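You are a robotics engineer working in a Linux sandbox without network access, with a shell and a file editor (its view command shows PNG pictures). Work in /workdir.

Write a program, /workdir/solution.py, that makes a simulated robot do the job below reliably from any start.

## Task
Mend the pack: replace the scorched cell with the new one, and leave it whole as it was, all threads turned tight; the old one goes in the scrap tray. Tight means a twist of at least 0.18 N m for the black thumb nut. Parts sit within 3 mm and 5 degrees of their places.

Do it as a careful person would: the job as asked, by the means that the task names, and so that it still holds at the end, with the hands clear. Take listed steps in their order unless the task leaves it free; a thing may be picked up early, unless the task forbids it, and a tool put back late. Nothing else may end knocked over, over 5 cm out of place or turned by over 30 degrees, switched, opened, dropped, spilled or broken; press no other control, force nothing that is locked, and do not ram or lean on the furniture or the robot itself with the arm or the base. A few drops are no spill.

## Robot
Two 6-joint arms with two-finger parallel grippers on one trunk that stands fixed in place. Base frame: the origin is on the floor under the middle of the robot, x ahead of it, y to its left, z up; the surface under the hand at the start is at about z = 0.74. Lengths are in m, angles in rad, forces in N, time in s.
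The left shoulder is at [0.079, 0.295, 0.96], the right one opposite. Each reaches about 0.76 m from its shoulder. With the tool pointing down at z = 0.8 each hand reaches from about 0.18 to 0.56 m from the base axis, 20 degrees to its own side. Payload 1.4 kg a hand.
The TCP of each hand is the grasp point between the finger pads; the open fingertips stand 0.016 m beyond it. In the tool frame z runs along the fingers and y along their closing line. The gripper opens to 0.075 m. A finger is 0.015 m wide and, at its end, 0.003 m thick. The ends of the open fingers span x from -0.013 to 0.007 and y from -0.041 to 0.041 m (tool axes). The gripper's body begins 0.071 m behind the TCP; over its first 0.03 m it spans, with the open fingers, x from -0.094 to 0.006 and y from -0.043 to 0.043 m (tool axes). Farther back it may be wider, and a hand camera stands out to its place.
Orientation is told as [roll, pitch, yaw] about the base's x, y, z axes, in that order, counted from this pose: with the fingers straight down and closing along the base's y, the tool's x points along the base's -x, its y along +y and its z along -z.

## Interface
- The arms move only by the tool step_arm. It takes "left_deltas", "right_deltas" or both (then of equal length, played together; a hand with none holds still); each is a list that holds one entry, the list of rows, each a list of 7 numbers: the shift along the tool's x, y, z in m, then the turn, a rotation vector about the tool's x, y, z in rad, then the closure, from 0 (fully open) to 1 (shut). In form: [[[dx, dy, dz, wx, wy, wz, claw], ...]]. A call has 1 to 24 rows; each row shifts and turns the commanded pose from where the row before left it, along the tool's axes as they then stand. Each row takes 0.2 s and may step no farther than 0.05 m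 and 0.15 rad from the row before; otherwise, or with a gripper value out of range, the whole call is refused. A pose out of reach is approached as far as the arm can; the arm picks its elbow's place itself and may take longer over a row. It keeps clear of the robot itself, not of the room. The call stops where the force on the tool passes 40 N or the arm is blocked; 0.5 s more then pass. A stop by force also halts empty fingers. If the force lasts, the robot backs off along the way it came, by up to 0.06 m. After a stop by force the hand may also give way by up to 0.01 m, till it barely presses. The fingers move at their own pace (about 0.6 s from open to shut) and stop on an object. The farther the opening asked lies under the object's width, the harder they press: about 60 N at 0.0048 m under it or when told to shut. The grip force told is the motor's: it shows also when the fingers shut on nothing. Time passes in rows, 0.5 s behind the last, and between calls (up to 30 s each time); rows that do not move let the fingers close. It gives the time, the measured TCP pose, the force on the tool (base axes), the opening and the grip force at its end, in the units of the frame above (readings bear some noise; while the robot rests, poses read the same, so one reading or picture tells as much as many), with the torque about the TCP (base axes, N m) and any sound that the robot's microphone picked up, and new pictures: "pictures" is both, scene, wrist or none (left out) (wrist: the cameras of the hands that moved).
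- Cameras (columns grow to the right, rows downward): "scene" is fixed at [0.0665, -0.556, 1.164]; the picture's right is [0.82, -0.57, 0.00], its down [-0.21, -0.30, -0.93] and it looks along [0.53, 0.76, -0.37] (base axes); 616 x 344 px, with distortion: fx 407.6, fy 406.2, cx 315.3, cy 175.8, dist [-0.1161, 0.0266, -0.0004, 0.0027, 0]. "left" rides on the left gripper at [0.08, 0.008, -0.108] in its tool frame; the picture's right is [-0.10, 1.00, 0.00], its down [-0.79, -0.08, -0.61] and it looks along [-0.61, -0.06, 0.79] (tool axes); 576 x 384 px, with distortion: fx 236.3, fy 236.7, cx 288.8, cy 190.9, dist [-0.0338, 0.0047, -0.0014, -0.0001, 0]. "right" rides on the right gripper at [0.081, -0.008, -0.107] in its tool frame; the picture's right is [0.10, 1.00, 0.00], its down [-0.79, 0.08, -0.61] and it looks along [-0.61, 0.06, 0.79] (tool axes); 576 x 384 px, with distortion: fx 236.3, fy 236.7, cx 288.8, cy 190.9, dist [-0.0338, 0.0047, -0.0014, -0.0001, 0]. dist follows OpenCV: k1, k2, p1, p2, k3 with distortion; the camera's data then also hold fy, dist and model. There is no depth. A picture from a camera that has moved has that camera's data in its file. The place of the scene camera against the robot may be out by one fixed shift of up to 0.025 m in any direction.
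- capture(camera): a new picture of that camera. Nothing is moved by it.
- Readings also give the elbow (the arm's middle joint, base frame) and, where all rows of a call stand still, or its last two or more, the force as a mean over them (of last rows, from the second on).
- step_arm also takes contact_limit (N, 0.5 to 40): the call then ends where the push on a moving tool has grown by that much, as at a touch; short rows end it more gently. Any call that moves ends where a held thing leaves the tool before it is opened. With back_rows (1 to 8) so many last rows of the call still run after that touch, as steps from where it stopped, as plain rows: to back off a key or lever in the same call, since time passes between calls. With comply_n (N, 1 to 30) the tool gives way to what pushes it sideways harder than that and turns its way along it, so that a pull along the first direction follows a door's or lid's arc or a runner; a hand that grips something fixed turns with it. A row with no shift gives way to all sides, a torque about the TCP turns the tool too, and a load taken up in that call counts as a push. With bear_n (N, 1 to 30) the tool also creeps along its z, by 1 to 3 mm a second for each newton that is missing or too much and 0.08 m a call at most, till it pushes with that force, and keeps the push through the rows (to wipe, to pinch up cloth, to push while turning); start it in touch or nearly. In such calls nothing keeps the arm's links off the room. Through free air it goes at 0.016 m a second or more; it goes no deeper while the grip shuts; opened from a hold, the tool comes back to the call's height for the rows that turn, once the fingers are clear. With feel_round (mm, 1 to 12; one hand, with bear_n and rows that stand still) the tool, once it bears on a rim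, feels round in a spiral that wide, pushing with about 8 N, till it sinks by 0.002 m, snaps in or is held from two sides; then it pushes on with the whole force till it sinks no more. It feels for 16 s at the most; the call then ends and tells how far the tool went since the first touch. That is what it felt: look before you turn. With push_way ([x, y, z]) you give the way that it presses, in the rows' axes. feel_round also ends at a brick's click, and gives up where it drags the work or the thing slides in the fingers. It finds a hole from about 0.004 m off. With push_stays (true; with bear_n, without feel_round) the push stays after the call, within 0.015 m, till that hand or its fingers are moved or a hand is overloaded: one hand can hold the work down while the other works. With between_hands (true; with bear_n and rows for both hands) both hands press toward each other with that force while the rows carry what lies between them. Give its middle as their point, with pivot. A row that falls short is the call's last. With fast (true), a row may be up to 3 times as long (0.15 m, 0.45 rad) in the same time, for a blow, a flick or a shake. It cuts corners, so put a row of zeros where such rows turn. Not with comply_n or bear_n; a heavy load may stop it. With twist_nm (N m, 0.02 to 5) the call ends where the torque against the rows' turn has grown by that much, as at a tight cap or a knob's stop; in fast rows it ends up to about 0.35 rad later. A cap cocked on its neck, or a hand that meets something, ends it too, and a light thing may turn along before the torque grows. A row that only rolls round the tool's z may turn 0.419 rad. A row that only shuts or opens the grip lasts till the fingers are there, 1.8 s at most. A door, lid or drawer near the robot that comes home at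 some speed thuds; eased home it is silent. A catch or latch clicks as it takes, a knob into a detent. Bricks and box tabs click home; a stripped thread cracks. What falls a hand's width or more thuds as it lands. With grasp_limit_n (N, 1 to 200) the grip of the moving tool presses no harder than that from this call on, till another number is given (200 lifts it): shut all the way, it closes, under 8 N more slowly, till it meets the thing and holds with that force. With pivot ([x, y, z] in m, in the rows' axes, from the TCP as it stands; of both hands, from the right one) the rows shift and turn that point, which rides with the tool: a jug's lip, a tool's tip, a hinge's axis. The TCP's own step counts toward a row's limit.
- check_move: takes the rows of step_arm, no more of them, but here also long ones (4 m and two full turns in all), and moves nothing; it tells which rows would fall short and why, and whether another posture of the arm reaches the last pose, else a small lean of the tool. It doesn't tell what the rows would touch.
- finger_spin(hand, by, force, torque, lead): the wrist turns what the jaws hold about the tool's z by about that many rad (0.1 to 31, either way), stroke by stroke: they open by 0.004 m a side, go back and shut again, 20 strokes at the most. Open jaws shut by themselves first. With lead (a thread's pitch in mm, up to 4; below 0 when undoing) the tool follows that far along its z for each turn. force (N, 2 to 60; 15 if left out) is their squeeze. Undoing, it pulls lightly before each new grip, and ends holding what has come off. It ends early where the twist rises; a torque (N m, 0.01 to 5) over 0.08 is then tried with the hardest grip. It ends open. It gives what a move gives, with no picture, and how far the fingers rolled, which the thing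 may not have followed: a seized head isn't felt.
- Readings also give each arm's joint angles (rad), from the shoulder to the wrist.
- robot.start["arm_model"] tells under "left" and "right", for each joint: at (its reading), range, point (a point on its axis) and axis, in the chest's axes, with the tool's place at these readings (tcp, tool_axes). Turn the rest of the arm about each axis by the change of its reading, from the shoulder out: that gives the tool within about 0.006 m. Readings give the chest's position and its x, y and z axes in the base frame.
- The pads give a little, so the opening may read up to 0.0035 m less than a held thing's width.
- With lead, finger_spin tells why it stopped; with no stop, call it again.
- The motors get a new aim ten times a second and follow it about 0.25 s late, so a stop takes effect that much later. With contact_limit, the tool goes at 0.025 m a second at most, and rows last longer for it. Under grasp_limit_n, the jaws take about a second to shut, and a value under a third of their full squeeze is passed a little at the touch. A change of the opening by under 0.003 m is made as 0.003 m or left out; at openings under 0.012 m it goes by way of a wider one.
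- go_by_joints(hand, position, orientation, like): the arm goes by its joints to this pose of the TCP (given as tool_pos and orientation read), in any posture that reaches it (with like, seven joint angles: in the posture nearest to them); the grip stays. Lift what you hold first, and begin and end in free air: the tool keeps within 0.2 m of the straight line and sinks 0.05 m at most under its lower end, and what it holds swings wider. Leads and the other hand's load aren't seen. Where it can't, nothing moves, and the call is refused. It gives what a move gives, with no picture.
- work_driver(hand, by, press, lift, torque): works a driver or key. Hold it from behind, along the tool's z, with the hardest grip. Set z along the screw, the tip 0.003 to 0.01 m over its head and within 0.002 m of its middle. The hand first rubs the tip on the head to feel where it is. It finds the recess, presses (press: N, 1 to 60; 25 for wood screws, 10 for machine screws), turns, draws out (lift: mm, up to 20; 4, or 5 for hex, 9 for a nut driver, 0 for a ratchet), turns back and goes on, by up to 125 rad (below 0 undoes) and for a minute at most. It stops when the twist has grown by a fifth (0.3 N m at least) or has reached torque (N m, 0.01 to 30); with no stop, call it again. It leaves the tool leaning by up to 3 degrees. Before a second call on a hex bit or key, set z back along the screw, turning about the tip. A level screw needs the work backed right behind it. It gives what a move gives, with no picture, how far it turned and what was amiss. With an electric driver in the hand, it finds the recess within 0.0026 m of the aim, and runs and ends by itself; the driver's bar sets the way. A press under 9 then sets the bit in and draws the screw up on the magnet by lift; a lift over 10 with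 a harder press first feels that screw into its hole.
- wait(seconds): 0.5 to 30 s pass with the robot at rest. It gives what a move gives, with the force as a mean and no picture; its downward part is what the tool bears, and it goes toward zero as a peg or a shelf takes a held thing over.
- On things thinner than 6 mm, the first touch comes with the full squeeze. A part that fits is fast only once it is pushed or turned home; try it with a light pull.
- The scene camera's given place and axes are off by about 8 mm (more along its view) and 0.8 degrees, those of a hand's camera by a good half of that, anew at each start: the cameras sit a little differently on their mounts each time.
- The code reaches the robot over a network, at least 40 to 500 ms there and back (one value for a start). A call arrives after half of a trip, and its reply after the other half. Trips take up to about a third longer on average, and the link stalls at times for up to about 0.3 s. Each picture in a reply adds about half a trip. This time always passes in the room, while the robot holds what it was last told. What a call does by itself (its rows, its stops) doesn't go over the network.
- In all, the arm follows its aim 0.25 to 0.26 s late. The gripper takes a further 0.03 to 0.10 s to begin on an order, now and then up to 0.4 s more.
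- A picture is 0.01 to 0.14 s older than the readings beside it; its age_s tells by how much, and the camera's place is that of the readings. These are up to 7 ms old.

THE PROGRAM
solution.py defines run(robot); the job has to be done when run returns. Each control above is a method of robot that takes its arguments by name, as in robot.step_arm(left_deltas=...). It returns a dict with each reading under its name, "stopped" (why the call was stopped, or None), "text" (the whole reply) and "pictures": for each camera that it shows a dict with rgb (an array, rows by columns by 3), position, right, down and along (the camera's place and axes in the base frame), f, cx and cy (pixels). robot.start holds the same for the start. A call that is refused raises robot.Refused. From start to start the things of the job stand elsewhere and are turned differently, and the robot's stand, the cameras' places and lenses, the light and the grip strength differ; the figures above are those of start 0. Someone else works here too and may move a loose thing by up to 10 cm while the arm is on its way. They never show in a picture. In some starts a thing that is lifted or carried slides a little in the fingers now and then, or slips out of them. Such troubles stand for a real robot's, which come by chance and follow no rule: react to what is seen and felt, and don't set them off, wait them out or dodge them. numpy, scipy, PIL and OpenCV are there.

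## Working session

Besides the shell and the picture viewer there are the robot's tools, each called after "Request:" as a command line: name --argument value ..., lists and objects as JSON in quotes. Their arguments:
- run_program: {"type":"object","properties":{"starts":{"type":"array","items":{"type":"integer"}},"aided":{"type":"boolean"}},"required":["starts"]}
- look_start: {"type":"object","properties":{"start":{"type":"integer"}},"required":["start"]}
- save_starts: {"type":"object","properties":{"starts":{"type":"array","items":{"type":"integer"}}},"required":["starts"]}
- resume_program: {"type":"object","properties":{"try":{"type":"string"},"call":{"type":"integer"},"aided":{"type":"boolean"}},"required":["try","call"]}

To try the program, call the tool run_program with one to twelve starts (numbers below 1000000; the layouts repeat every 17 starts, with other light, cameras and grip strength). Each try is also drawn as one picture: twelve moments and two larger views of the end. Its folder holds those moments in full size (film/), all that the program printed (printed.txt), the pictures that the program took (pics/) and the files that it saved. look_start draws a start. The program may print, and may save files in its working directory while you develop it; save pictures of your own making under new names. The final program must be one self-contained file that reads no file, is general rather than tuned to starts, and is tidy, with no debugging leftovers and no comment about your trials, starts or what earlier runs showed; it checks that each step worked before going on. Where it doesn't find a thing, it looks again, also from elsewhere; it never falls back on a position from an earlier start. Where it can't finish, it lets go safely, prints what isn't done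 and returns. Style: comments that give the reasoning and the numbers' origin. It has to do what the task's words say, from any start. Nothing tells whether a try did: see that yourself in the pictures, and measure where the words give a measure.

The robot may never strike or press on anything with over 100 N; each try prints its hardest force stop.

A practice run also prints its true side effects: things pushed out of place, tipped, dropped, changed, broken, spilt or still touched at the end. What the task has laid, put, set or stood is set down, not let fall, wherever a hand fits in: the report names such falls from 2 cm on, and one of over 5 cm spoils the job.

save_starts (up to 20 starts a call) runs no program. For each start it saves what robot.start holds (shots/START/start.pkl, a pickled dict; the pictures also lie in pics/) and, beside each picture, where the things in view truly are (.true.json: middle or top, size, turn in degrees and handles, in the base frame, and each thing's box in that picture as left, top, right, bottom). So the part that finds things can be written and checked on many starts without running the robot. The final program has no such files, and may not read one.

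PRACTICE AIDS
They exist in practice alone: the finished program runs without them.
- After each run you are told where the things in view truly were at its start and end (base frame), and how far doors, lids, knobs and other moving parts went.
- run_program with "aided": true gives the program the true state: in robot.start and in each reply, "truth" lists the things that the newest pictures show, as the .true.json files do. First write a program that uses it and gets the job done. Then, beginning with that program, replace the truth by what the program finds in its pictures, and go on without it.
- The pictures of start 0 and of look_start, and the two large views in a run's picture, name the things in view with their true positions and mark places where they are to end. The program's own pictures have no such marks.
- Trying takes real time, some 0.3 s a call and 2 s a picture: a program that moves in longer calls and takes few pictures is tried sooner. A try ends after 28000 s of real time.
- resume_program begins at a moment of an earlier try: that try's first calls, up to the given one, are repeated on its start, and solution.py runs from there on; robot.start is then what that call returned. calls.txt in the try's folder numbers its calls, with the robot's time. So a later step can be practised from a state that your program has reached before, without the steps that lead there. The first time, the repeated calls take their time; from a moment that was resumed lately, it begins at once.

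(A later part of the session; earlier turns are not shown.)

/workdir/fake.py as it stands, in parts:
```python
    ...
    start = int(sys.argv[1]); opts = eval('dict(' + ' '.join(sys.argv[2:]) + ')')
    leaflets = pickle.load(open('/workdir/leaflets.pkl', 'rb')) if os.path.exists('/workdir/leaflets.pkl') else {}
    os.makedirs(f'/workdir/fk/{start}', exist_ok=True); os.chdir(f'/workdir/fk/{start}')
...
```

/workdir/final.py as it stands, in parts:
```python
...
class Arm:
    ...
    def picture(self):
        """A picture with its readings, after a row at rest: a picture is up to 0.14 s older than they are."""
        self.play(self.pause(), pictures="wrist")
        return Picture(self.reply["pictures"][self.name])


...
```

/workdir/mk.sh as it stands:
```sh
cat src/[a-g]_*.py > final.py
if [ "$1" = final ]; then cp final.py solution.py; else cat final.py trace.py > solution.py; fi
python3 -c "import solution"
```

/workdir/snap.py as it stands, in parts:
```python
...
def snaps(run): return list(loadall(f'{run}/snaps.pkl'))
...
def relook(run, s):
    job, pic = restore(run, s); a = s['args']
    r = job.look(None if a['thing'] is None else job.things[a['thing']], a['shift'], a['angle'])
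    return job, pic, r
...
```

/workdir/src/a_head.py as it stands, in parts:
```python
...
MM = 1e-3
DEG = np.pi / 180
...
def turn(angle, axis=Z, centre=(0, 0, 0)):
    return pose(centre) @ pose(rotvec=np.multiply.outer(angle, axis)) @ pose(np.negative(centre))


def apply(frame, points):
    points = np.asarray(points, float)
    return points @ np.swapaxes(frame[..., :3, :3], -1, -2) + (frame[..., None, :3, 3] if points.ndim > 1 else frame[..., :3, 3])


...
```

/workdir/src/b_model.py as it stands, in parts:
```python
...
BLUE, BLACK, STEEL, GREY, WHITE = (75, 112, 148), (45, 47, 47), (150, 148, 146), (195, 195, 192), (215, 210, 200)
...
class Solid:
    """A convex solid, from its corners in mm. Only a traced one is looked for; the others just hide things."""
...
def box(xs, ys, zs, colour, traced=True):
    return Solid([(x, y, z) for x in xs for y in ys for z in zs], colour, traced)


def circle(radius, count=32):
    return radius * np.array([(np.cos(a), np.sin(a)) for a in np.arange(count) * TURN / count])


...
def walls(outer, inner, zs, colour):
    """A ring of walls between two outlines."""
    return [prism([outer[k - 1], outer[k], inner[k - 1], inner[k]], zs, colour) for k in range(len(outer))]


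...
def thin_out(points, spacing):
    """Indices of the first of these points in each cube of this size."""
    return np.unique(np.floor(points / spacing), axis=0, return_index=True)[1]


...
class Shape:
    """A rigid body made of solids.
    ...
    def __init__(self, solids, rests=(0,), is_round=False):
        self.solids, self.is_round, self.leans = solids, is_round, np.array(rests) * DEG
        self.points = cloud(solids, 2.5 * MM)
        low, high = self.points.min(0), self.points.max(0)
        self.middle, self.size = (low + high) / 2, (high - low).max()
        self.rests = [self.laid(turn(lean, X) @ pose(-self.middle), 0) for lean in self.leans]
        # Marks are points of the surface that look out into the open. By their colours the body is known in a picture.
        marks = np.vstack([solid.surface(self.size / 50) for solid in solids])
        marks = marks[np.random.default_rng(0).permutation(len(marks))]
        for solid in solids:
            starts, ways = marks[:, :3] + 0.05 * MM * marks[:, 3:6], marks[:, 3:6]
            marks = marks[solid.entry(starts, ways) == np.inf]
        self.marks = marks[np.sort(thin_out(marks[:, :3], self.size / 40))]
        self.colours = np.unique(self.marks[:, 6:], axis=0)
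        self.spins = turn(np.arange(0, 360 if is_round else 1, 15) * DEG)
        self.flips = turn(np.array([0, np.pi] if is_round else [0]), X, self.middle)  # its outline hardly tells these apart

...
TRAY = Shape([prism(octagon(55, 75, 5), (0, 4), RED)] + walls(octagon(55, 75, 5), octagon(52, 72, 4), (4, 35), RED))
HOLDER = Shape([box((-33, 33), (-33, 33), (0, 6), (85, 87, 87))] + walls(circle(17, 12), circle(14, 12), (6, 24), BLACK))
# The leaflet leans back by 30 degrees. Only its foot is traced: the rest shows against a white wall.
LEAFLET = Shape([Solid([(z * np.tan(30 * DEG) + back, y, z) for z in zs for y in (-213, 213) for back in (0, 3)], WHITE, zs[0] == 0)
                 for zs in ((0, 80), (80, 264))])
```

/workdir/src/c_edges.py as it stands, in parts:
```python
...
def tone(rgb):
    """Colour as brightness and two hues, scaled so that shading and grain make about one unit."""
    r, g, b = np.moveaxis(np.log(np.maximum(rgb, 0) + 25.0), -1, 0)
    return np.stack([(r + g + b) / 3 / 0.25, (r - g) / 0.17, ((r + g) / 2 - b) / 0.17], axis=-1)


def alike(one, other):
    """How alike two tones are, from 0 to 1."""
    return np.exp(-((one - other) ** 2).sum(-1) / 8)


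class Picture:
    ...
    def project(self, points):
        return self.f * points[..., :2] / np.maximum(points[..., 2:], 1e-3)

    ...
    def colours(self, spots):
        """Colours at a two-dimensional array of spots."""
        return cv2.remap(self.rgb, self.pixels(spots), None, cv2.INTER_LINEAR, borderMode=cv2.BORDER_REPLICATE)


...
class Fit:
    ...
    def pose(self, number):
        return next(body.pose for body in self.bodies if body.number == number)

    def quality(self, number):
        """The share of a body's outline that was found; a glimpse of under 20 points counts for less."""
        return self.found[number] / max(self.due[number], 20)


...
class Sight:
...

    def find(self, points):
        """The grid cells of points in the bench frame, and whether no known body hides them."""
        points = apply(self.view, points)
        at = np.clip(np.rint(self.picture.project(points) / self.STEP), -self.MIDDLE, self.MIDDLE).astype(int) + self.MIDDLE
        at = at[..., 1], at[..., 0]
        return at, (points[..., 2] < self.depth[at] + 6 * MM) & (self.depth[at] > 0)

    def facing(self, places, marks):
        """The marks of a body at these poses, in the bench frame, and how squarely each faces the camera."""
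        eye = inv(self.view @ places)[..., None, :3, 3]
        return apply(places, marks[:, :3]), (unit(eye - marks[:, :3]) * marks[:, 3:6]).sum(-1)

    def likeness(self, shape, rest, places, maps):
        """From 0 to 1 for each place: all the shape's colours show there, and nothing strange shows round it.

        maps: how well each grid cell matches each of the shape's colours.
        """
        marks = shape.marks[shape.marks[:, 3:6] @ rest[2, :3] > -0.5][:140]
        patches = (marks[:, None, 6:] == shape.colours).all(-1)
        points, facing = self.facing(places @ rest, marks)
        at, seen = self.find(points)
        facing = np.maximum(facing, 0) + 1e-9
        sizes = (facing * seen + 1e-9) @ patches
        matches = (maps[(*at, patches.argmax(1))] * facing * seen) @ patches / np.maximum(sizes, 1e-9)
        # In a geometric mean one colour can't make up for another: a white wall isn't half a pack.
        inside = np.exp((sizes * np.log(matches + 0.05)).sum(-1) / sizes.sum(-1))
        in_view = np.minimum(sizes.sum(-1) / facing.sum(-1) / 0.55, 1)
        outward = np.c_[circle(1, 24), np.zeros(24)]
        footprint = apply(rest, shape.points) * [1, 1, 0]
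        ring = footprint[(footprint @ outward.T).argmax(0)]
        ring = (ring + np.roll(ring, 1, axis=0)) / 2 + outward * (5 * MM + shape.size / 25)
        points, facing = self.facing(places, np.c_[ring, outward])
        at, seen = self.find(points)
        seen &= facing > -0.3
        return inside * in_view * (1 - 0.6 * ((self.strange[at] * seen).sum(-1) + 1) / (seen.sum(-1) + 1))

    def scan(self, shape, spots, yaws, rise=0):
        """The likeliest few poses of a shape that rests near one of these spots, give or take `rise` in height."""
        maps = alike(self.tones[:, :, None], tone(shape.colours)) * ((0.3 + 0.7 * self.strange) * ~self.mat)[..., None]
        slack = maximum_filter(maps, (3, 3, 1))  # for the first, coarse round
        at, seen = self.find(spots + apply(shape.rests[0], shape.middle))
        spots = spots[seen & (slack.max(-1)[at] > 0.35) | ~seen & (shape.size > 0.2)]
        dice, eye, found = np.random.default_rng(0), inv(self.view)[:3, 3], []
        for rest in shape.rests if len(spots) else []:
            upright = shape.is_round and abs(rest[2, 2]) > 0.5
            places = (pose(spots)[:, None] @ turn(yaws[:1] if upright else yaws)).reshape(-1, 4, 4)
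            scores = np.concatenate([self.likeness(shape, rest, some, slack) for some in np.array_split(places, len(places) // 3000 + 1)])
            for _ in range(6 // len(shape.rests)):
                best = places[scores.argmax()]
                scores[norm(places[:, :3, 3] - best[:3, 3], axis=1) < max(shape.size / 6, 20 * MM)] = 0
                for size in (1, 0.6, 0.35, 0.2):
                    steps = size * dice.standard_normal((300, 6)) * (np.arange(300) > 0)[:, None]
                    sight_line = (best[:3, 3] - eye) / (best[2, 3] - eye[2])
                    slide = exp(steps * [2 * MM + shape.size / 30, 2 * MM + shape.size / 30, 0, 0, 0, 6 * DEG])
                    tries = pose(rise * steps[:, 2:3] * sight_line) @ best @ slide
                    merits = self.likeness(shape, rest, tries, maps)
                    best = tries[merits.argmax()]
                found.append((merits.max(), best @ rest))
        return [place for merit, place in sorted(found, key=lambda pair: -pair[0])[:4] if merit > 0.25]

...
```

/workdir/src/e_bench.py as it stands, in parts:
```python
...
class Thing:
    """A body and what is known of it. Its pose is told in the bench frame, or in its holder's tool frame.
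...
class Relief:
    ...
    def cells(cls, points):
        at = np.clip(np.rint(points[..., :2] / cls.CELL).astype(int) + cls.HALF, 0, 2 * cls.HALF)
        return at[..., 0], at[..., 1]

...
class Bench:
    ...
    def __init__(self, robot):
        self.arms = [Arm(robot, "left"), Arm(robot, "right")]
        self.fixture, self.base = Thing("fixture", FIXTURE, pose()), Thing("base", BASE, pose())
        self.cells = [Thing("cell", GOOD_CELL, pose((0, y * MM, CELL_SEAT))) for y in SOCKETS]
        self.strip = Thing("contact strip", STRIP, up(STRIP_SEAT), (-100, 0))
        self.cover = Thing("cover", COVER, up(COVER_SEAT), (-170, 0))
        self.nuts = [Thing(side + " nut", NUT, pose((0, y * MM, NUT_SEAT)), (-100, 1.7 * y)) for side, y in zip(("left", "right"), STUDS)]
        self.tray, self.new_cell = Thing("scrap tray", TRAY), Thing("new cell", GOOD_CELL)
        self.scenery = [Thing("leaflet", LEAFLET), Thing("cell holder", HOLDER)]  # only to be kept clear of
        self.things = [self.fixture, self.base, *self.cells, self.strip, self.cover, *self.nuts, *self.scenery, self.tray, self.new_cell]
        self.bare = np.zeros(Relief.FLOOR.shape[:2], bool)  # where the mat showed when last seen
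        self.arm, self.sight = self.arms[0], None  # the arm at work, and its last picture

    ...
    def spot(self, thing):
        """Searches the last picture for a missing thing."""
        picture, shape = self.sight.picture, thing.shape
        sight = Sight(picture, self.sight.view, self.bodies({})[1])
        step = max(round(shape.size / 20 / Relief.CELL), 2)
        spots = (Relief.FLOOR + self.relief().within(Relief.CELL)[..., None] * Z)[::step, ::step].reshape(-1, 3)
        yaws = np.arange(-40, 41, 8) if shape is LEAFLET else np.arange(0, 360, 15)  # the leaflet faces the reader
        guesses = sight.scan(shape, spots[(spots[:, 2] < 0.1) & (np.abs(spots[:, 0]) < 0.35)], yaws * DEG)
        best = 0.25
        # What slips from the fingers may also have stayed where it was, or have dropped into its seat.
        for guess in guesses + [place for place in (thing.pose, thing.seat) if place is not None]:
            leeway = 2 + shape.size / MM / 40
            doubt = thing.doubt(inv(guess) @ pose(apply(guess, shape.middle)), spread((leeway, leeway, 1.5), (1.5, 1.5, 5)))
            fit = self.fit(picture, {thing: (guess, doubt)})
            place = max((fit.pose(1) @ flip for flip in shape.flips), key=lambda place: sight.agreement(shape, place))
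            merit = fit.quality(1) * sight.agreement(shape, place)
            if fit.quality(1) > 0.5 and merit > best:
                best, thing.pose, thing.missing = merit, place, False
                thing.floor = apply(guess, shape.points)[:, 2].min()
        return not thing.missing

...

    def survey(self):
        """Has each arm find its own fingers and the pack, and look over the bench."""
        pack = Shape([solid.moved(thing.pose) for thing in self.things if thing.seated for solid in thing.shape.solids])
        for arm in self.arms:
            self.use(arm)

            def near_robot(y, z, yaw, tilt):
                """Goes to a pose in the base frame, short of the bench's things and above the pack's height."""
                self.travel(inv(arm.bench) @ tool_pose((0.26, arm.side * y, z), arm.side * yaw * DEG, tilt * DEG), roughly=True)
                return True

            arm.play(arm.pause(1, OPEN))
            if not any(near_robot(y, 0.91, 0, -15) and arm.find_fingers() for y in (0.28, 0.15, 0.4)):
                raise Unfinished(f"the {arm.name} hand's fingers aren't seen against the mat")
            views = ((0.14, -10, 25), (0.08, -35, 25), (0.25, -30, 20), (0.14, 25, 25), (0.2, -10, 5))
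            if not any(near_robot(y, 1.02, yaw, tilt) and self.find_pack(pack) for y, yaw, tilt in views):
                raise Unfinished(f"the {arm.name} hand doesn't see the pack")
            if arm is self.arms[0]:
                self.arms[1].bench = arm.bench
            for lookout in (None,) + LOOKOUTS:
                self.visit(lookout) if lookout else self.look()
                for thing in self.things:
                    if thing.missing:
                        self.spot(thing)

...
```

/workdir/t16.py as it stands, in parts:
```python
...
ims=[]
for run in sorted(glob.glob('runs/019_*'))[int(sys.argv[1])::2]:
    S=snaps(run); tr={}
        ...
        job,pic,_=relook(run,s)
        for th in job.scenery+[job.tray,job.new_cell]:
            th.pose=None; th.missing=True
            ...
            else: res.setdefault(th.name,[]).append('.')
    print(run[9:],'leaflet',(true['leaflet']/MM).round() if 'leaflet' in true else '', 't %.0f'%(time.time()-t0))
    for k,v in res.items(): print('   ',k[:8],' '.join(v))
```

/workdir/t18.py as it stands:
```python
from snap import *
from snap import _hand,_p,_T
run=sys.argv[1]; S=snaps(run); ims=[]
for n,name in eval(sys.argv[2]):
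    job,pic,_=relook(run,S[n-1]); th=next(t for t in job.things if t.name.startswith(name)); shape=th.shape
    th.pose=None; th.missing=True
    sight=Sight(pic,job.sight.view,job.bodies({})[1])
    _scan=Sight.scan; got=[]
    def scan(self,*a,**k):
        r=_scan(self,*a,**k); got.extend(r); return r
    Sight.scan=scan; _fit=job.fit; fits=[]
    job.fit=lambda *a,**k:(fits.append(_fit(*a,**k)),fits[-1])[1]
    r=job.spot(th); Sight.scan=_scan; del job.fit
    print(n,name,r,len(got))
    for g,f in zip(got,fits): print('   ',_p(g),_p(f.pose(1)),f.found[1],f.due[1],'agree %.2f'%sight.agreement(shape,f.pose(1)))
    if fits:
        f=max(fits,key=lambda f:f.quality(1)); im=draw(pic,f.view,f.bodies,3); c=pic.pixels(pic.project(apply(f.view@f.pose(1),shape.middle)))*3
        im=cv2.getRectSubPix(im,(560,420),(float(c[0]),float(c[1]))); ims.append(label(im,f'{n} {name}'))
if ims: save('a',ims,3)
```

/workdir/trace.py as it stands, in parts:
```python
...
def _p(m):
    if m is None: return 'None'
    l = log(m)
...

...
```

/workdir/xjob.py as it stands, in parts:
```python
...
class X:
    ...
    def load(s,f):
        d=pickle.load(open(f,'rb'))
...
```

View /workdir/v/a.png

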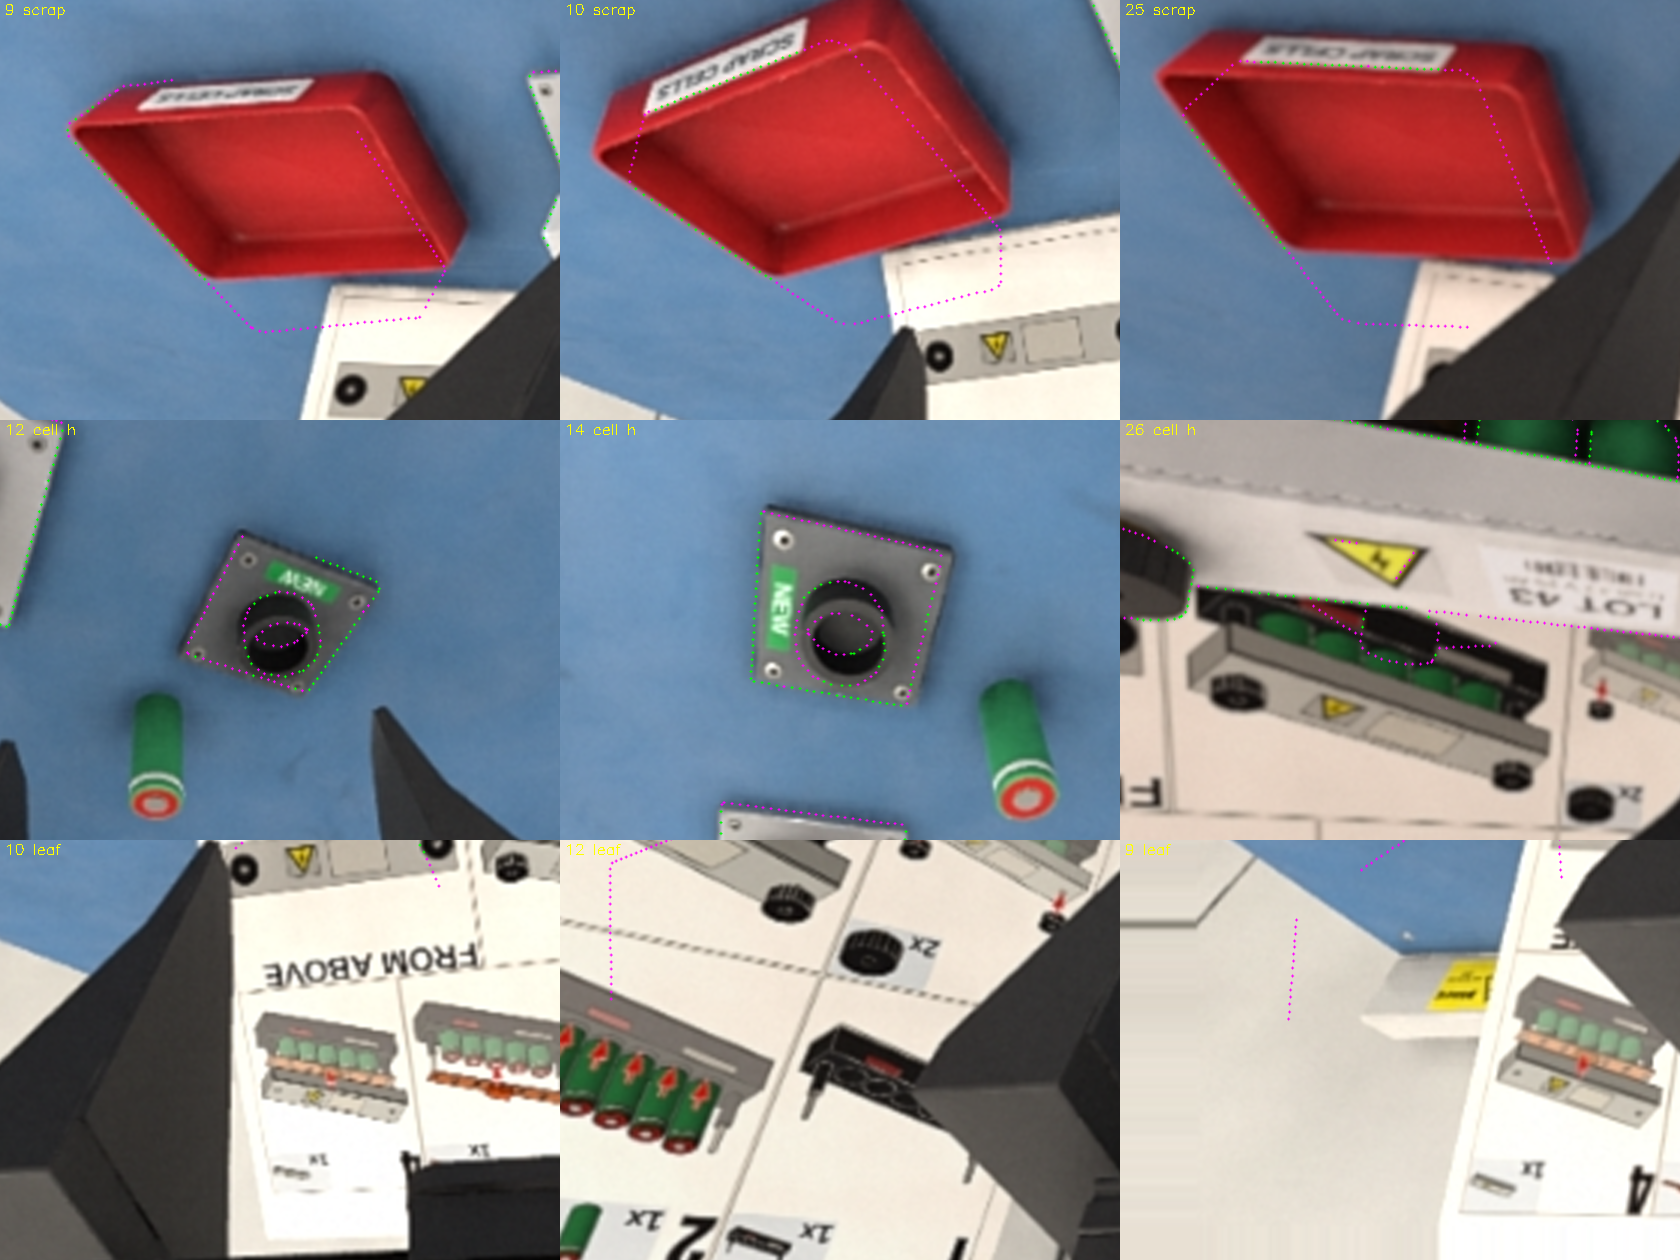

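```bash
cd /workdir && python3 - <<'E'
p='src/c_edges.py'; s=open(p).read()
a=s.index("    def find(self, points)"); b=s.index("    def facing(self")
s=s[:a]+'''    def cells(self, spots):
        at = np.clip(np.rint(spots / self.STEP), -self.MIDDLE, self.MIDDLE).astype(int) + self.MIDDLE
        return at[..., 1], at[..., 0]

    def find(self, points):
        """The grid cells of points in the bench frame, and whether no known body hides them."""
        points = apply(self.view, points)
        at = self.cells(self.picture.project(points))
        return at, (points[..., 2] < self.depth[at] + 6 * MM) & (self.depth[at] > 0)

'''+s[b:]
a=s.index("        outward = np.c_[circle(1, 24), np.zeros(24)]"); b=s.index("    def scan(self")
s=s[:a]+'''        corners = self.picture.project(apply(self.view @ places @ rest, shape.corners))
        outward = circle(1, 12)
        rim = np.take_along_axis(corners, (corners @ outward.T).argmax(1)[..., None], axis=1)
        rim = np.hstack([rim + share * (np.roll(rim, -1, axis=1) - rim) for share in (0.25, 0.75)])
        at = self.cells(rim + 4 * np.vstack([outward + np.roll(outward, -1, axis=0)] * 2) / 2)
        seen = self.depth[at] > 0
        spill = ((maps.max(-1)[at] * seen).sum(-1) + 1) / (seen.sum(-1) + 1)
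        return inside * in_view * (1 - spill)

'''+s[b:]
s=s.replace("all the shape's colours show there, and nothing strange shows round it.","all the shape's colours show there, and none of them just outside its rim.")
s=s.replace('''        slack = maximum_filter(maps, (3, 3, 1))  # for the first, coarse round
''','')
s=s.replace("(slack.max(-1)[at] > 0.35)","(maximum_filter(maps.max(-1), 3)[at] > 0.35)").replace("some, slack)","some, maps)").replace("if merit > 0.25]","if merit > 0.15]")
open(p,'w').write(s)
p='src/b_model.py'; s=open(p).read()
s=s.replace('''        low, high = self.points.min(0)''','''        corners = np.vstack([solid.corners for solid in solids])
        corners = corners[ConvexHull(corners).vertices]
        self.corners = corners[thin_out(corners, 7 * MM)]
        low, high = self.points.min(0)''')
s=s.replace("box((-33, 33), (-33, 33), (0, 6), (85, 87, 87))] + walls(circle(17, 12), circle(14, 12), (6, 24), BLACK)","box((-35, 35), (-35, 35), (0, 6), (85, 87, 87))] + walls(circle(17, 12), circle(14, 12), (6, 24), BLACK)")
open(p,'w').write(s)
p='src/e_bench.py'; s=open(p).read()
s=s.replace('''        yaws = np.arange(-40, 41, 8) if shape is LEAFLET else np.arange(0, 360, 15)  # the leaflet faces the reader
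''','''        yaws = np.arange(0, 360, 15)
        if shape is LEAFLET:  # it faces the reader from behind the pack
            spots, yaws = spots[(spots[:, 0] > 0.1) & (np.abs(spots[:, 1]) < 0.3)], np.arange(-32, 33, 8)
''')
open(p,'w').write(s)
E
sh mk.sh; cat >> t18.py <<'E'
E
cat > t19.py <<'E'
from snap import *
cols={}
for run in sorted(glob.glob('runs/019_*')):
    S=snaps(run)
    for s in [S[8],S[11],S[24],S[27],S[28],S[12]]:
        job,pic,_=relook(run,s)
        for th,p in ((job.tray,pose((0,-.27,0))),(job.scenery[1],pose((0,.24,0)))):
            pts,f=job.sight.facing(p,th.shape.marks); seen=job.sight.find(pts)[1]&(f>.2)
            rgb=pic.colours(pic.project(apply(job.sight.view,pts))[None])[0]
            for m,c in zip(th.shape.marks[seen],rgb[seen]): cols.setdefault((th.name,tuple(m[6:].astype(int).tolist()),int(m[5]>.5)),[]).append(c)
for k,v in sorted(cols.items()): print(k,len(v),np.percentile(v,[15,50,85],axis=0).round().astype(int).tolist())
E
python3 t19.py & python3 t18.py runs/019_start17 "[(9,'scrap'),(25,'scrap'),(12,'cell h'),(14,'cell h'),(26,'cell h'),(10,'leaf'),(12,'leaf'),(9,'leaf')]" | cut -c1-130; wait
```

```text
('cell holder', (45, 47, 47), 0) 16873 [[19, 21, 22], [26, 30, 31], [43, 47, 49]]
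('cell holder', (45, 47, 47), 1) 3555 [[37, 40, 42], [46, 49, 52], [54, 61, 68]]
('cell holder', (85, 87, 87), 0) 18021 [[34, 46, 57], [44, 59, 73], [56, 71, 86]]
('cell holder', (85, 87, 87), 1) 71702 [[24, 27, 28], [67, 79, 81], [82, 97, 99]]
('scrap tray', (165, 28, 26), 0) 25352 [[58, 23, 29], [103, 37, 46], [141, 118, 125]]
('scrap tray', (165, 28, 26), 1) 57308 [[107, 26, 29], [134, 34, 36], [153, 45, 48]]
9 scrap False 4
    [25.2 -296.9 0.0 | 0.0 0.0 12.2] [24.3 -297.1 -0.0 | -0.0 -0.0 12.8] 4.0 134 agree 0.55
    [51.5 -299.8 0.0 | 0.0 0.0 117.5] [50.4 -300.0 -0.0 | -0.0 0.0 117.9] 0.0 128 agree 0.45
    [6.2 -282.0 0.0 | 0.0 0.0 -80.8] [18.0 -286.8 1.0 | 0.4 -1.4 -88.0] 30.0 123 agree 0.44
    [50.4 -279.5 0.0 | 0.0 0.0 112.7] [49.6 -277.3 -0.2 | 0.1 -0.3 111.1] 4.0 124 agree 0.44
25 scrap False 4
    [31.9 -285.5 0.0 | 0.0 0.0 -15.2] [34.7 -272.9 -0.9 | 0.9 1.2 -3.1] 17.0 116 agree 0.58
    [57.1 -279.7 0.0 | 0.0 0.0 -43.1] [50.5 -273.9 -1.0 | 1.0 0.5 -48.2] 4.0 84 agree 0.56
    [41.7 -293.0 0.0 | 0.0 0.0 -54.4] [37.3 -287.3 -0.8 | 0.5 0.4 -56.1] 4.0 126 agree 0.56
    [14.3 -280.8 0.0 | 0.0 0.0 -71.5] [20.1 -286.9 0.8 | 1.1 -1.5 -87.3] 32.0 98 agree 0.49
12 cell h True 4
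    [5.1 245.9 0.0 | 0.0 0.0 92.7] [-0.0 240.4 0.4 | 0.4 -0.8 90.5] 96.0 129 agree 0.77
    [-1.6 237.7 0.0 | 0.0 0.0 -39.1] [0.4 239.8 0.6 | 0.1 -0.3 -37.9] 32.0 127 agree 0.73
    [-2.3 238.5 0.0 | 0.0 0.0 -40.7] [-0.7 240.4 0.7 | 0.0 -0.3 -37.8] 25.0 128 agree 0.73
    [19.6 241.9 0.0 | 0.0 0.0 36.9] [14.5 249.6 -0.1 | -0.1 -0.0 37.2] 19.0 110 agree 0.63
14 cell h True 4
    [-2.8 236.3 0.0 | -0.0 -0.0 -91.5] [-0.8 239.9 0.2 | -0.5 -0.4 -90.1] 97.0 161 agree 0.81
    [1.4 236.1 0.0 | 0.0 0.0 -0.6] [-0.7 239.9 0.3 | -0.5 0.0 -0.1] 101.0 163 agree 0.81
    [1.9 251.3 0.0 | 0.0 0.0 133.3] [-0.6 245.0 0.6 | -0.1 -0.0 131.9] 34.0 162 agree 0.73
    [-308.1 -303.2 0.0 | -0.0 -0.0 -138.4] [-306.6 -304.9 0.4 | 0.2 -0.0 -138.9] 7.0 55 agree 0.88
26 cell h True 4
    [4.6 245.1 0.0 | 0.0 0.0 92.1] [1.1 241.1 -0.9 | 0.7 -0.0 90.4] 49.0 60 agree 0.72
    [225.4 -72.9 0.0 | -0.0 -0.0 -105.9] [227.2 -75.0 0.8 | -0.0 0.3 -106.0] 9.0 51 agree 0.51
    [213.4 -74.8 0.0 | -0.0 -0.0 -131.9] [213.5 -76.1 0.2 | -0.0 -0.1 -131.6] 2.0 46 agree 0.46
    [221.4 -165.9 0.0 | 0.0 0.0 -29.6] [220.5 -165.1 -0.4 | -0.0 -0.1 -29.5] 3.0 37 agree 0.52
10 leaf False 4
    [264.1 -320.6 0.0 | 0.0 0.0 2.1] [265.4 -318.4 0.1 | 0.1 0.0 1.3] 0.0 47 agree 0.79
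    [173.1 -330.1 0.0 | 0.0 0.0 27.9] [177.4 -336.8 0.1 | 0.1 0.0 29.1] 4.0 62 agree 0.75
    [147.5 -314.3 0.0 | 0.0 0.0 32.7] [140.0 -313.2 0.1 | 0.1 0.2 29.7] 3.0 66 agree 0.70
    [321.4 4.1 0.0 | 0.0 0.0 -17.9] [327.6 14.3 -0.0 | 0.2 -0.0 -19.5] 3.0 83 agree 0.75
12 leaf False 4
    [211.6 -41.8 0.0 | 0.0 0.0 31.7] [205.3 -46.8 0.1 | -0.1 0.1 32.4] 1.0 89 agree 0.72
    [208.6 -49.2 0.0 | 0.0 0.0 30.5] [205.4 -51.4 0.0 | -0.0 0.1 30.7] 1.0 89 agree 0.73
    [259.1 -27.0 0.0 | 0.0 0.0 23.1] [265.6 -25.8 0.0 | -0.1 -0.1 23.9] 1.0 100 agree 0.78
    [259.8 63.0 0.0 | 0.0 0.0 -7.9] [259.7 65.6 0.0 | 0.1 -0.0 -7.3] 3.0 120 agree 0.67
9 leaf False 4
    [141.2 -321.6 0.0 | 0.0 0.0 -13.4] [140.8 -315.2 -0.5 | -0.0 0.0 -13.4] 0.0 16 agree 0.56
    [67.0 -87.8 0.0 | 0.0 0.0 -24.9] [64.6 -81.4 -0.8 | 0.0 -0.0 -21.7] 7.0 43 agree 0.50
    [84.4 -293.4 0.0 | 0.0 0.0 -6.1] [98.7 -292.3 0.0 | 0.2 -0.2 -7.8] 24.0 81 agree 0.54
    [68.3 -145.5 0.0 | 0.0 0.0 -19.1] [64.3 -151.5 -0.9 | -0.0 -0.0 -19.1] 0.0 44 agree 0.48
```

```bash
cd /workdir && python3 - <<'E'
p='src/c_edges.py'; s=open(p).read()
s=s.replace("maps = alike(self.tones[:, :, None], tone(shape.colours)) * ((0.3","maps = np.minimum(1.5 * alike(self.tones[:, :, None], tone(shape.colours)), 1) * ((0.3")
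open(p,'w').write(s)
p='src/b_model.py'; s=open(p).read()
s=s.replace("(165, 28, 26)","(135, 32, 33)").replace("(0, 6), (85, 87, 87))","(0, 6), (72, 80, 82))")
a=s.index("# The leaflet leans back"); 
s=s[:a]+'''LEAFLET = Shape([Solid([(x + back, y, z) for x, z in ((0, 0), (152, 264)) for y in (-213, 213) for back in (0, 3)], WHITE)])
'''
open(p,'w').write(s)
p='src/e_bench.py'; s=open(p).read()
a=s.index("        yaws = np.arange(0, 360, 15)\n"); b=s.index("        best = 0.25")
s=s[:a]+'''        guesses = sight.scan(shape, spots[(spots[:, 2] < 0.1) & (np.abs(spots[:, 0]) < 0.35)], np.arange(0, 360, 15) * DEG)
'''+s[b:]
s=s.replace('''    def survey(self):''','''    def find_leaflet(self, sights):
        """Places the leaflet behind the pack so that these pictures show the mat before its foot, and not on it."""
        points = np.array([(x, y, max(x, 0) * np.tan(60 * DEG)) for x in (-20, -6, 4, 12) for y in range(-200, 201, 25)]) * MM
        grid = np.stack(np.meshgrid(np.arange(60, 280, 6), np.arange(-300, 301, 15), 0), axis=-1).reshape(-1, 1, 3)
        places = (pose(grid * MM) @ turn(np.arange(-30, 31, 3) * DEG)).reshape(-1, 4, 4)
        right, wrong = np.zeros((2, len(places)))
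        for sight in sights:
            at, seen = sight.find(apply(places, points))
            fits = sight.mat[at] == (points[:, 0] < 0)
            right, wrong = right + (seen & fits).sum(1), wrong + (seen & ~fits).sum(1)
        best = (right - 2 * wrong).argmax()
        if right[best] > 4 * wrong[best]:
            self.leaflet.pose, self.leaflet.missing = places[best], False

    def survey(self):''')
s=s.replace('''        self.scenery = [Thing("leaflet", LEAFLET), Thing("cell holder", HOLDER)]  # only to be kept clear of
''','''        self.leaflet, self.holder = self.scenery = Thing("leaflet", LEAFLET), Thing("cell holder", HOLDER)  # only to be kept clear of
''')
open(p,'w').write(s)
E
sh mk.sh
python3 - <<'E'
s=open('/workdir/t16.py').read()
s=s.replace("for th in job.scenery+[job.tray,job.new_cell]:","if s['n'] in (9,10,11,12,25,26,27,28): sights.append(job.sight)\n        for th in [job.holder,job.tray,job.new_cell]:").replace("res={};","res={}; sights=[];")
s=s.replace("    print(run[9:],'leaflet'","    job.leaflet.missing=True; job.find_leaflet(sights); L[int(run[14:])%17]=job.leaflet.pose\n    print(run[9:],job.leaflet.missing or (job.leaflet.middle/MM,_p(job.leaflet.pose),tr.get('leaflet',{}).get('yaw',0)-b['yaw']),'leaflet'")
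s=s.replace("ims=[]","L={}")+"pickle.dump(L,open(f'l{sys.argv[1]}.pkl','wb'))\n"
open('/workdir/t16.py','w').write(s)
E
export OMP_NUM_THREADS=1 OPENBLAS_NUM_THREADS=1; python3 t16.py 0 > o0 & python3 t16.py 1 > o1; wait; cat o0 o1
```

```text
start116 (array([256.5,  47.9, 132. ]), '[180.0 60.0 0.0 | 0.0 0.0 -9.0]', -9.0) leaflet [272.  47. 133.] t 106
    cell hol 1 . . 1 2 2 . . 1 . . . . . . .
    scrap tr 4 4 BAD16#11 . . . . 2 4 . . . . 1 . .
    new cell 1 . . . 1 0 0 . 1 . 2 . 1 . 1 2
start2 (array([232.5, -87.1, 132. ]), '[156.0 -75.0 0.0 | 0.0 0.0 -9.0]', -9.0) leaflet [253. -62. 133.] t 114
    cell hol 0 . . 1 2 5 BAD426#15 . 2 1 . . 4 . . .
    scrap tr 2 . BAD15#11 . BAD18#13 . 3 1 5 . . 3 3 2 . .
    new cell . . 1 . . 6 . . . . 2 . . 3 . BAD25#32^
start33 (array([218.9,  39.9, 132. ]), '[144.0 60.0 0.0 | 0.0 0.0 -15.0]', -15.0) leaflet [235.  30. 133.] t 109
    cell hol 1 . . 1 1 1 . . 1 . BAD410#27 . BAD363#29 . . .
    scrap tr 5 5 BAD15#11 . . . 5 BAD8#16 4 . . . . 1 . .
    new cell . . . . . . . . . 4 . . . . BAD10#31 .
start45 (array([275.1, -51.9, 132. ]), '[198.0 -60.0 0.0 | 0.0 0.0 6.0]', 7.0) leaflet [295. -55. 133.] t 102
    cell hol . . . 1 1 1 . . . . . . BAD365#29 . . .
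    scrap tr 5 4 . . . . . 7 4 . . 3 2 2 . .
    new cell 1 . . 1 1 1 . . BAD30#25 1 2 . . 1 1 .
start76 (array([ 190.5, -152.9,  132. ]), '[114.0 -165.0 0.0 | 0.0 0.0 9.0]', 11.0) leaflet [ 206. -138.  133.] t 123
    cell hol 0 . . 1 1 2 . . . . . . BAD358#29 . . .
    scrap tr 5 . . . . . . . 5 . . 4 2 1 . .
    new cell 2 . . 2 3 . . . BAD27#25 2 8 . . . . 2
start17 (array([ 202.5, -102.1,  132. ]), '[126.0 -90.0 0.0 | 0.0 0.0 -9.0]', -8.0) leaflet [ 218. -110.  133.] t 117
    cell hol . . . 0 1 1 . . . 1 . . BAD8#29 . . .
    scrap tr 4 . BAD16#11 . . . 2 3 3 . . . . 3 . .
    new cell 1 . . 2 2 1 . . BAD27#25 4 1 . . BAD49#30 1 .
start24 (array([173.4,  40.9, 132. ]), '[96.0 45.0 0.0 | 0.0 0.0 -3.0]', -2.0) leaflet [191.  35. 133.] t 120
    cell hol 0 . . 1 2 1 . . . 1 . . . . . .
    scrap tr . . . . . . 5 3 6 . . 4 4 2 . .
    new cell 1 . 2 . 1 . 1 . 1 . 0 . 1 . 1 .
start38 (array([231.8,  88.9, 132. ]), '[156.0 105.0 0.0 | 0.0 0.0 -12.0]', -12.0) leaflet [248.  85. 133.] t 107
    cell hol 0 . . 1 1 1 . . 1 0 . . 7 . . .
    scrap tr 4 4 BAD11#11 . BAD20#13 . 4 BAD8#16 4 . . . 3 . . .
    new cell 1 . . 1 1 1 . . 2 2 1 . . . 1 BAD28#32
start56 (array([ 232.5, -132.1,  132. ]), '[156.0 -120.0 0.0 | 0.0 0.0 -9.0]', -8.0) leaflet [ 253. -132.  133.] t 105
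    cell hol . . . 1 1 1 . . . . . . 5 . . .
    scrap tr 4 4 . . . . 4 1 4 . . . 3 1 . .
    new cell . . . . . . . . . . BAD11#27 . . BAD28#30 . .
start95 (array([281.5, -45. , 132. ]), '[204.0 -45.0 0.0 | 0.0 0.0 0.0]', 0.0) leaflet [299. -58. 133.] t 117
    cell hol 2 . . 2 1 1 . . 7 1 BAD411#27 . 2 . . .
    scrap tr 3 . . . BAD12#13 . 4 . 5 . . . 3 1 . .
    new cell . . BAD28#11 2 . 1 . 1 . . 2 2 . 0 . .
```

```bash
cd /workdir && python3 - <<'E'
import pickle
L={**pickle.load(open('l0.pkl','rb')),**pickle.load(open('l1.pkl','rb'))}; pickle.dump(L,open('leaflets.pkl','wb')); print(sorted(L))
s=open('t18.py').read()
s=s.replace("run=sys.argv[1]; S=snaps(run); ims=[]\nfor n,name in eval(sys.argv[2]):","ims=[]; L=pickle.load(open('leaflets.pkl','rb'))\nfor run,n,name in eval(sys.argv[1]):\n    run=glob.glob(f'runs/{run}')[0] if isinstance(run,str) else f'runs/019_start{run}'; S=snaps(run)")
s=s.replace("    th.pose=None;","    job.leaflet.pose=L.get(int(run[14:])%17); job.leaflet.missing=job.leaflet.pose is None\n    th.pose=None;")
s=s.replace("for g,f in zip(got,fits):","for g,f in sorted(zip(got,fits),key=lambda p:-p[1].quality(1))[:2]:")
open('t18.py','w').write(s)
E
python3 t18.py "[(33,9,'new'),(33,12,'new'),(33,14,'new'),(56,11,'new'),(56,12,'new'),(17,25,'new'),(24,9,'scrap'),(76,10,'scrap'),(17,28,'scrap'),(33,29,'cell h'),(33,27,'cell h'),(95,11,'new')]" | cut -c1-130
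```

```text
[0, 2, 4, 5, 7, 8, 10, 11, 14, 16]
9 new False 4
    [-89.8 175.1 13.1 | 86.0 31.3 31.3] [-89.5 175.6 13.2 | 86.1 31.0 31.0] 17.0 50 agree 0.26
    [-50.5 126.9 13.1 | 35.6 -105.9 -105.9] [-50.1 127.6 13.2 | 37.1 -104.9 -104.7] 11.0 46 agree 0.46
12 new False 4
    [-50.0 127.3 13.1 | 35.2 -106.2 -106.2] [-51.1 129.0 13.2 | 38.2 -104.0 -103.7] 29.0 64 agree 0.43
    [-76.9 154.4 65.0 | 179.8 -8.9 -0.0] [-79.0 156.9 64.9 | -179.6 8.8 0.2] 5.0 50 agree 0.40
14 new False 4
    [-75.3 165.0 13.1 | 86.6 29.0 29.0] [-75.8 165.4 13.1 | 86.9 26.8 26.9] 11.0 43 agree 0.69
    [-42.4 135.5 13.1 | 49.2 -93.9 -93.9] [-44.7 134.7 13.3 | 48.4 -94.9 -94.7] 15.0 66 agree 0.38
11 new False 4
    [63.1 91.5 13.1 | 69.8 68.5 68.5] [62.5 91.5 13.3 | 68.9 70.0 69.9] 42.0 77 agree 0.41
    [74.7 75.7 13.1 | 2.4 -126.2 -126.2] [73.6 82.2 12.4 | 1.6 -126.4 -126.7] 13.0 47 agree 0.62
12 new False 4
    [196.3 -72.5 62.1 | 87.4 -25.3 -25.3] [193.3 -70.4 60.3 | 87.4 -30.3 -29.9] 22.0 58 agree 0.11
    [187.2 -90.4 59.6 | 88.8 -17.2 -17.2] [185.0 -89.1 58.9 | 88.7 -15.9 -16.0] 1.0 43 agree 0.27
25 new True 4
    [66.0 205.3 13.1 | 44.4 98.5 98.5] [66.1 203.2 12.7 | 43.4 99.1 99.5] 25.0 28 agree 0.59
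    [73.6 210.5 0.0 | 0.0 0.0 23.0] [75.2 211.4 0.3 | 0.2 -0.0 23.0] 28.0 41 agree 0.55
9 scrap False 4
    [30.6 -294.5 0.0 | 0.0 0.0 128.2] [27.9 -289.8 -0.5 | 0.2 -0.4 126.7] 11.0 121 agree 0.72
    [28.6 -296.6 0.0 | 0.0 0.0 -56.2] [27.2 -291.6 -0.5 | 0.3 0.4 -57.0] 10.0 130 agree 0.71
10 scrap False 4
    [22.6 -267.9 0.0 | 0.0 0.0 126.9] [17.5 -280.5 0.2 | -0.1 -0.4 127.6] 12.0 148 agree 0.75
    [7.3 -281.7 0.0 | 0.0 0.0 -49.2] [12.3 -277.7 0.2 | 0.2 0.1 -51.6] 8.0 149 agree 0.74
28 scrap False 4
    [25.6 -264.8 0.0 | 0.0 0.0 73.0] [31.4 -260.9 0.1 | -0.1 0.7 89.4] 23.0 133 agree 0.74
    [-3.2 -275.2 0.0 | 0.0 0.0 -63.2] [-2.0 -272.0 0.1 | 0.0 -0.0 -66.1] 18.0 149 agree 0.67
29 cell h True 4
    [-290.6 30.7 0.0 | 0.0 0.0 166.5] [-298.7 32.2 -0.0 | 0.4 -0.0 179.6] 25.0 45 agree 0.89
    [5.4 251.5 0.0 | 0.0 0.0 71.2] [2.7 246.1 -2.0 | -0.7 0.6 73.8] 17.0 32 agree 0.72
27 cell h True 4
    [-300.6 -38.4 0.0 | 0.0 0.0 -5.0] [-301.5 -39.1 0.1 | 0.5 0.0 -0.5] 33.0 65 agree 0.65
    [163.6 23.4 56.6 | 0.0 0.0 -61.9] [166.0 23.8 57.4 | 0.3 -0.0 -63.1] 9.0 48 agree 0.44
11 new True 4
    [88.9 -42.4 13.1 | 88.9 16.6 16.6] [86.8 -38.3 12.1 | 88.6 16.2 16.3] 24.0 28 agree 0.34
    [88.6 -41.2 13.1 | 89.1 14.5 14.5] [86.9 -37.9 12.3 | 88.7 15.6 15.7] 23.0 28 agree 0.34
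```

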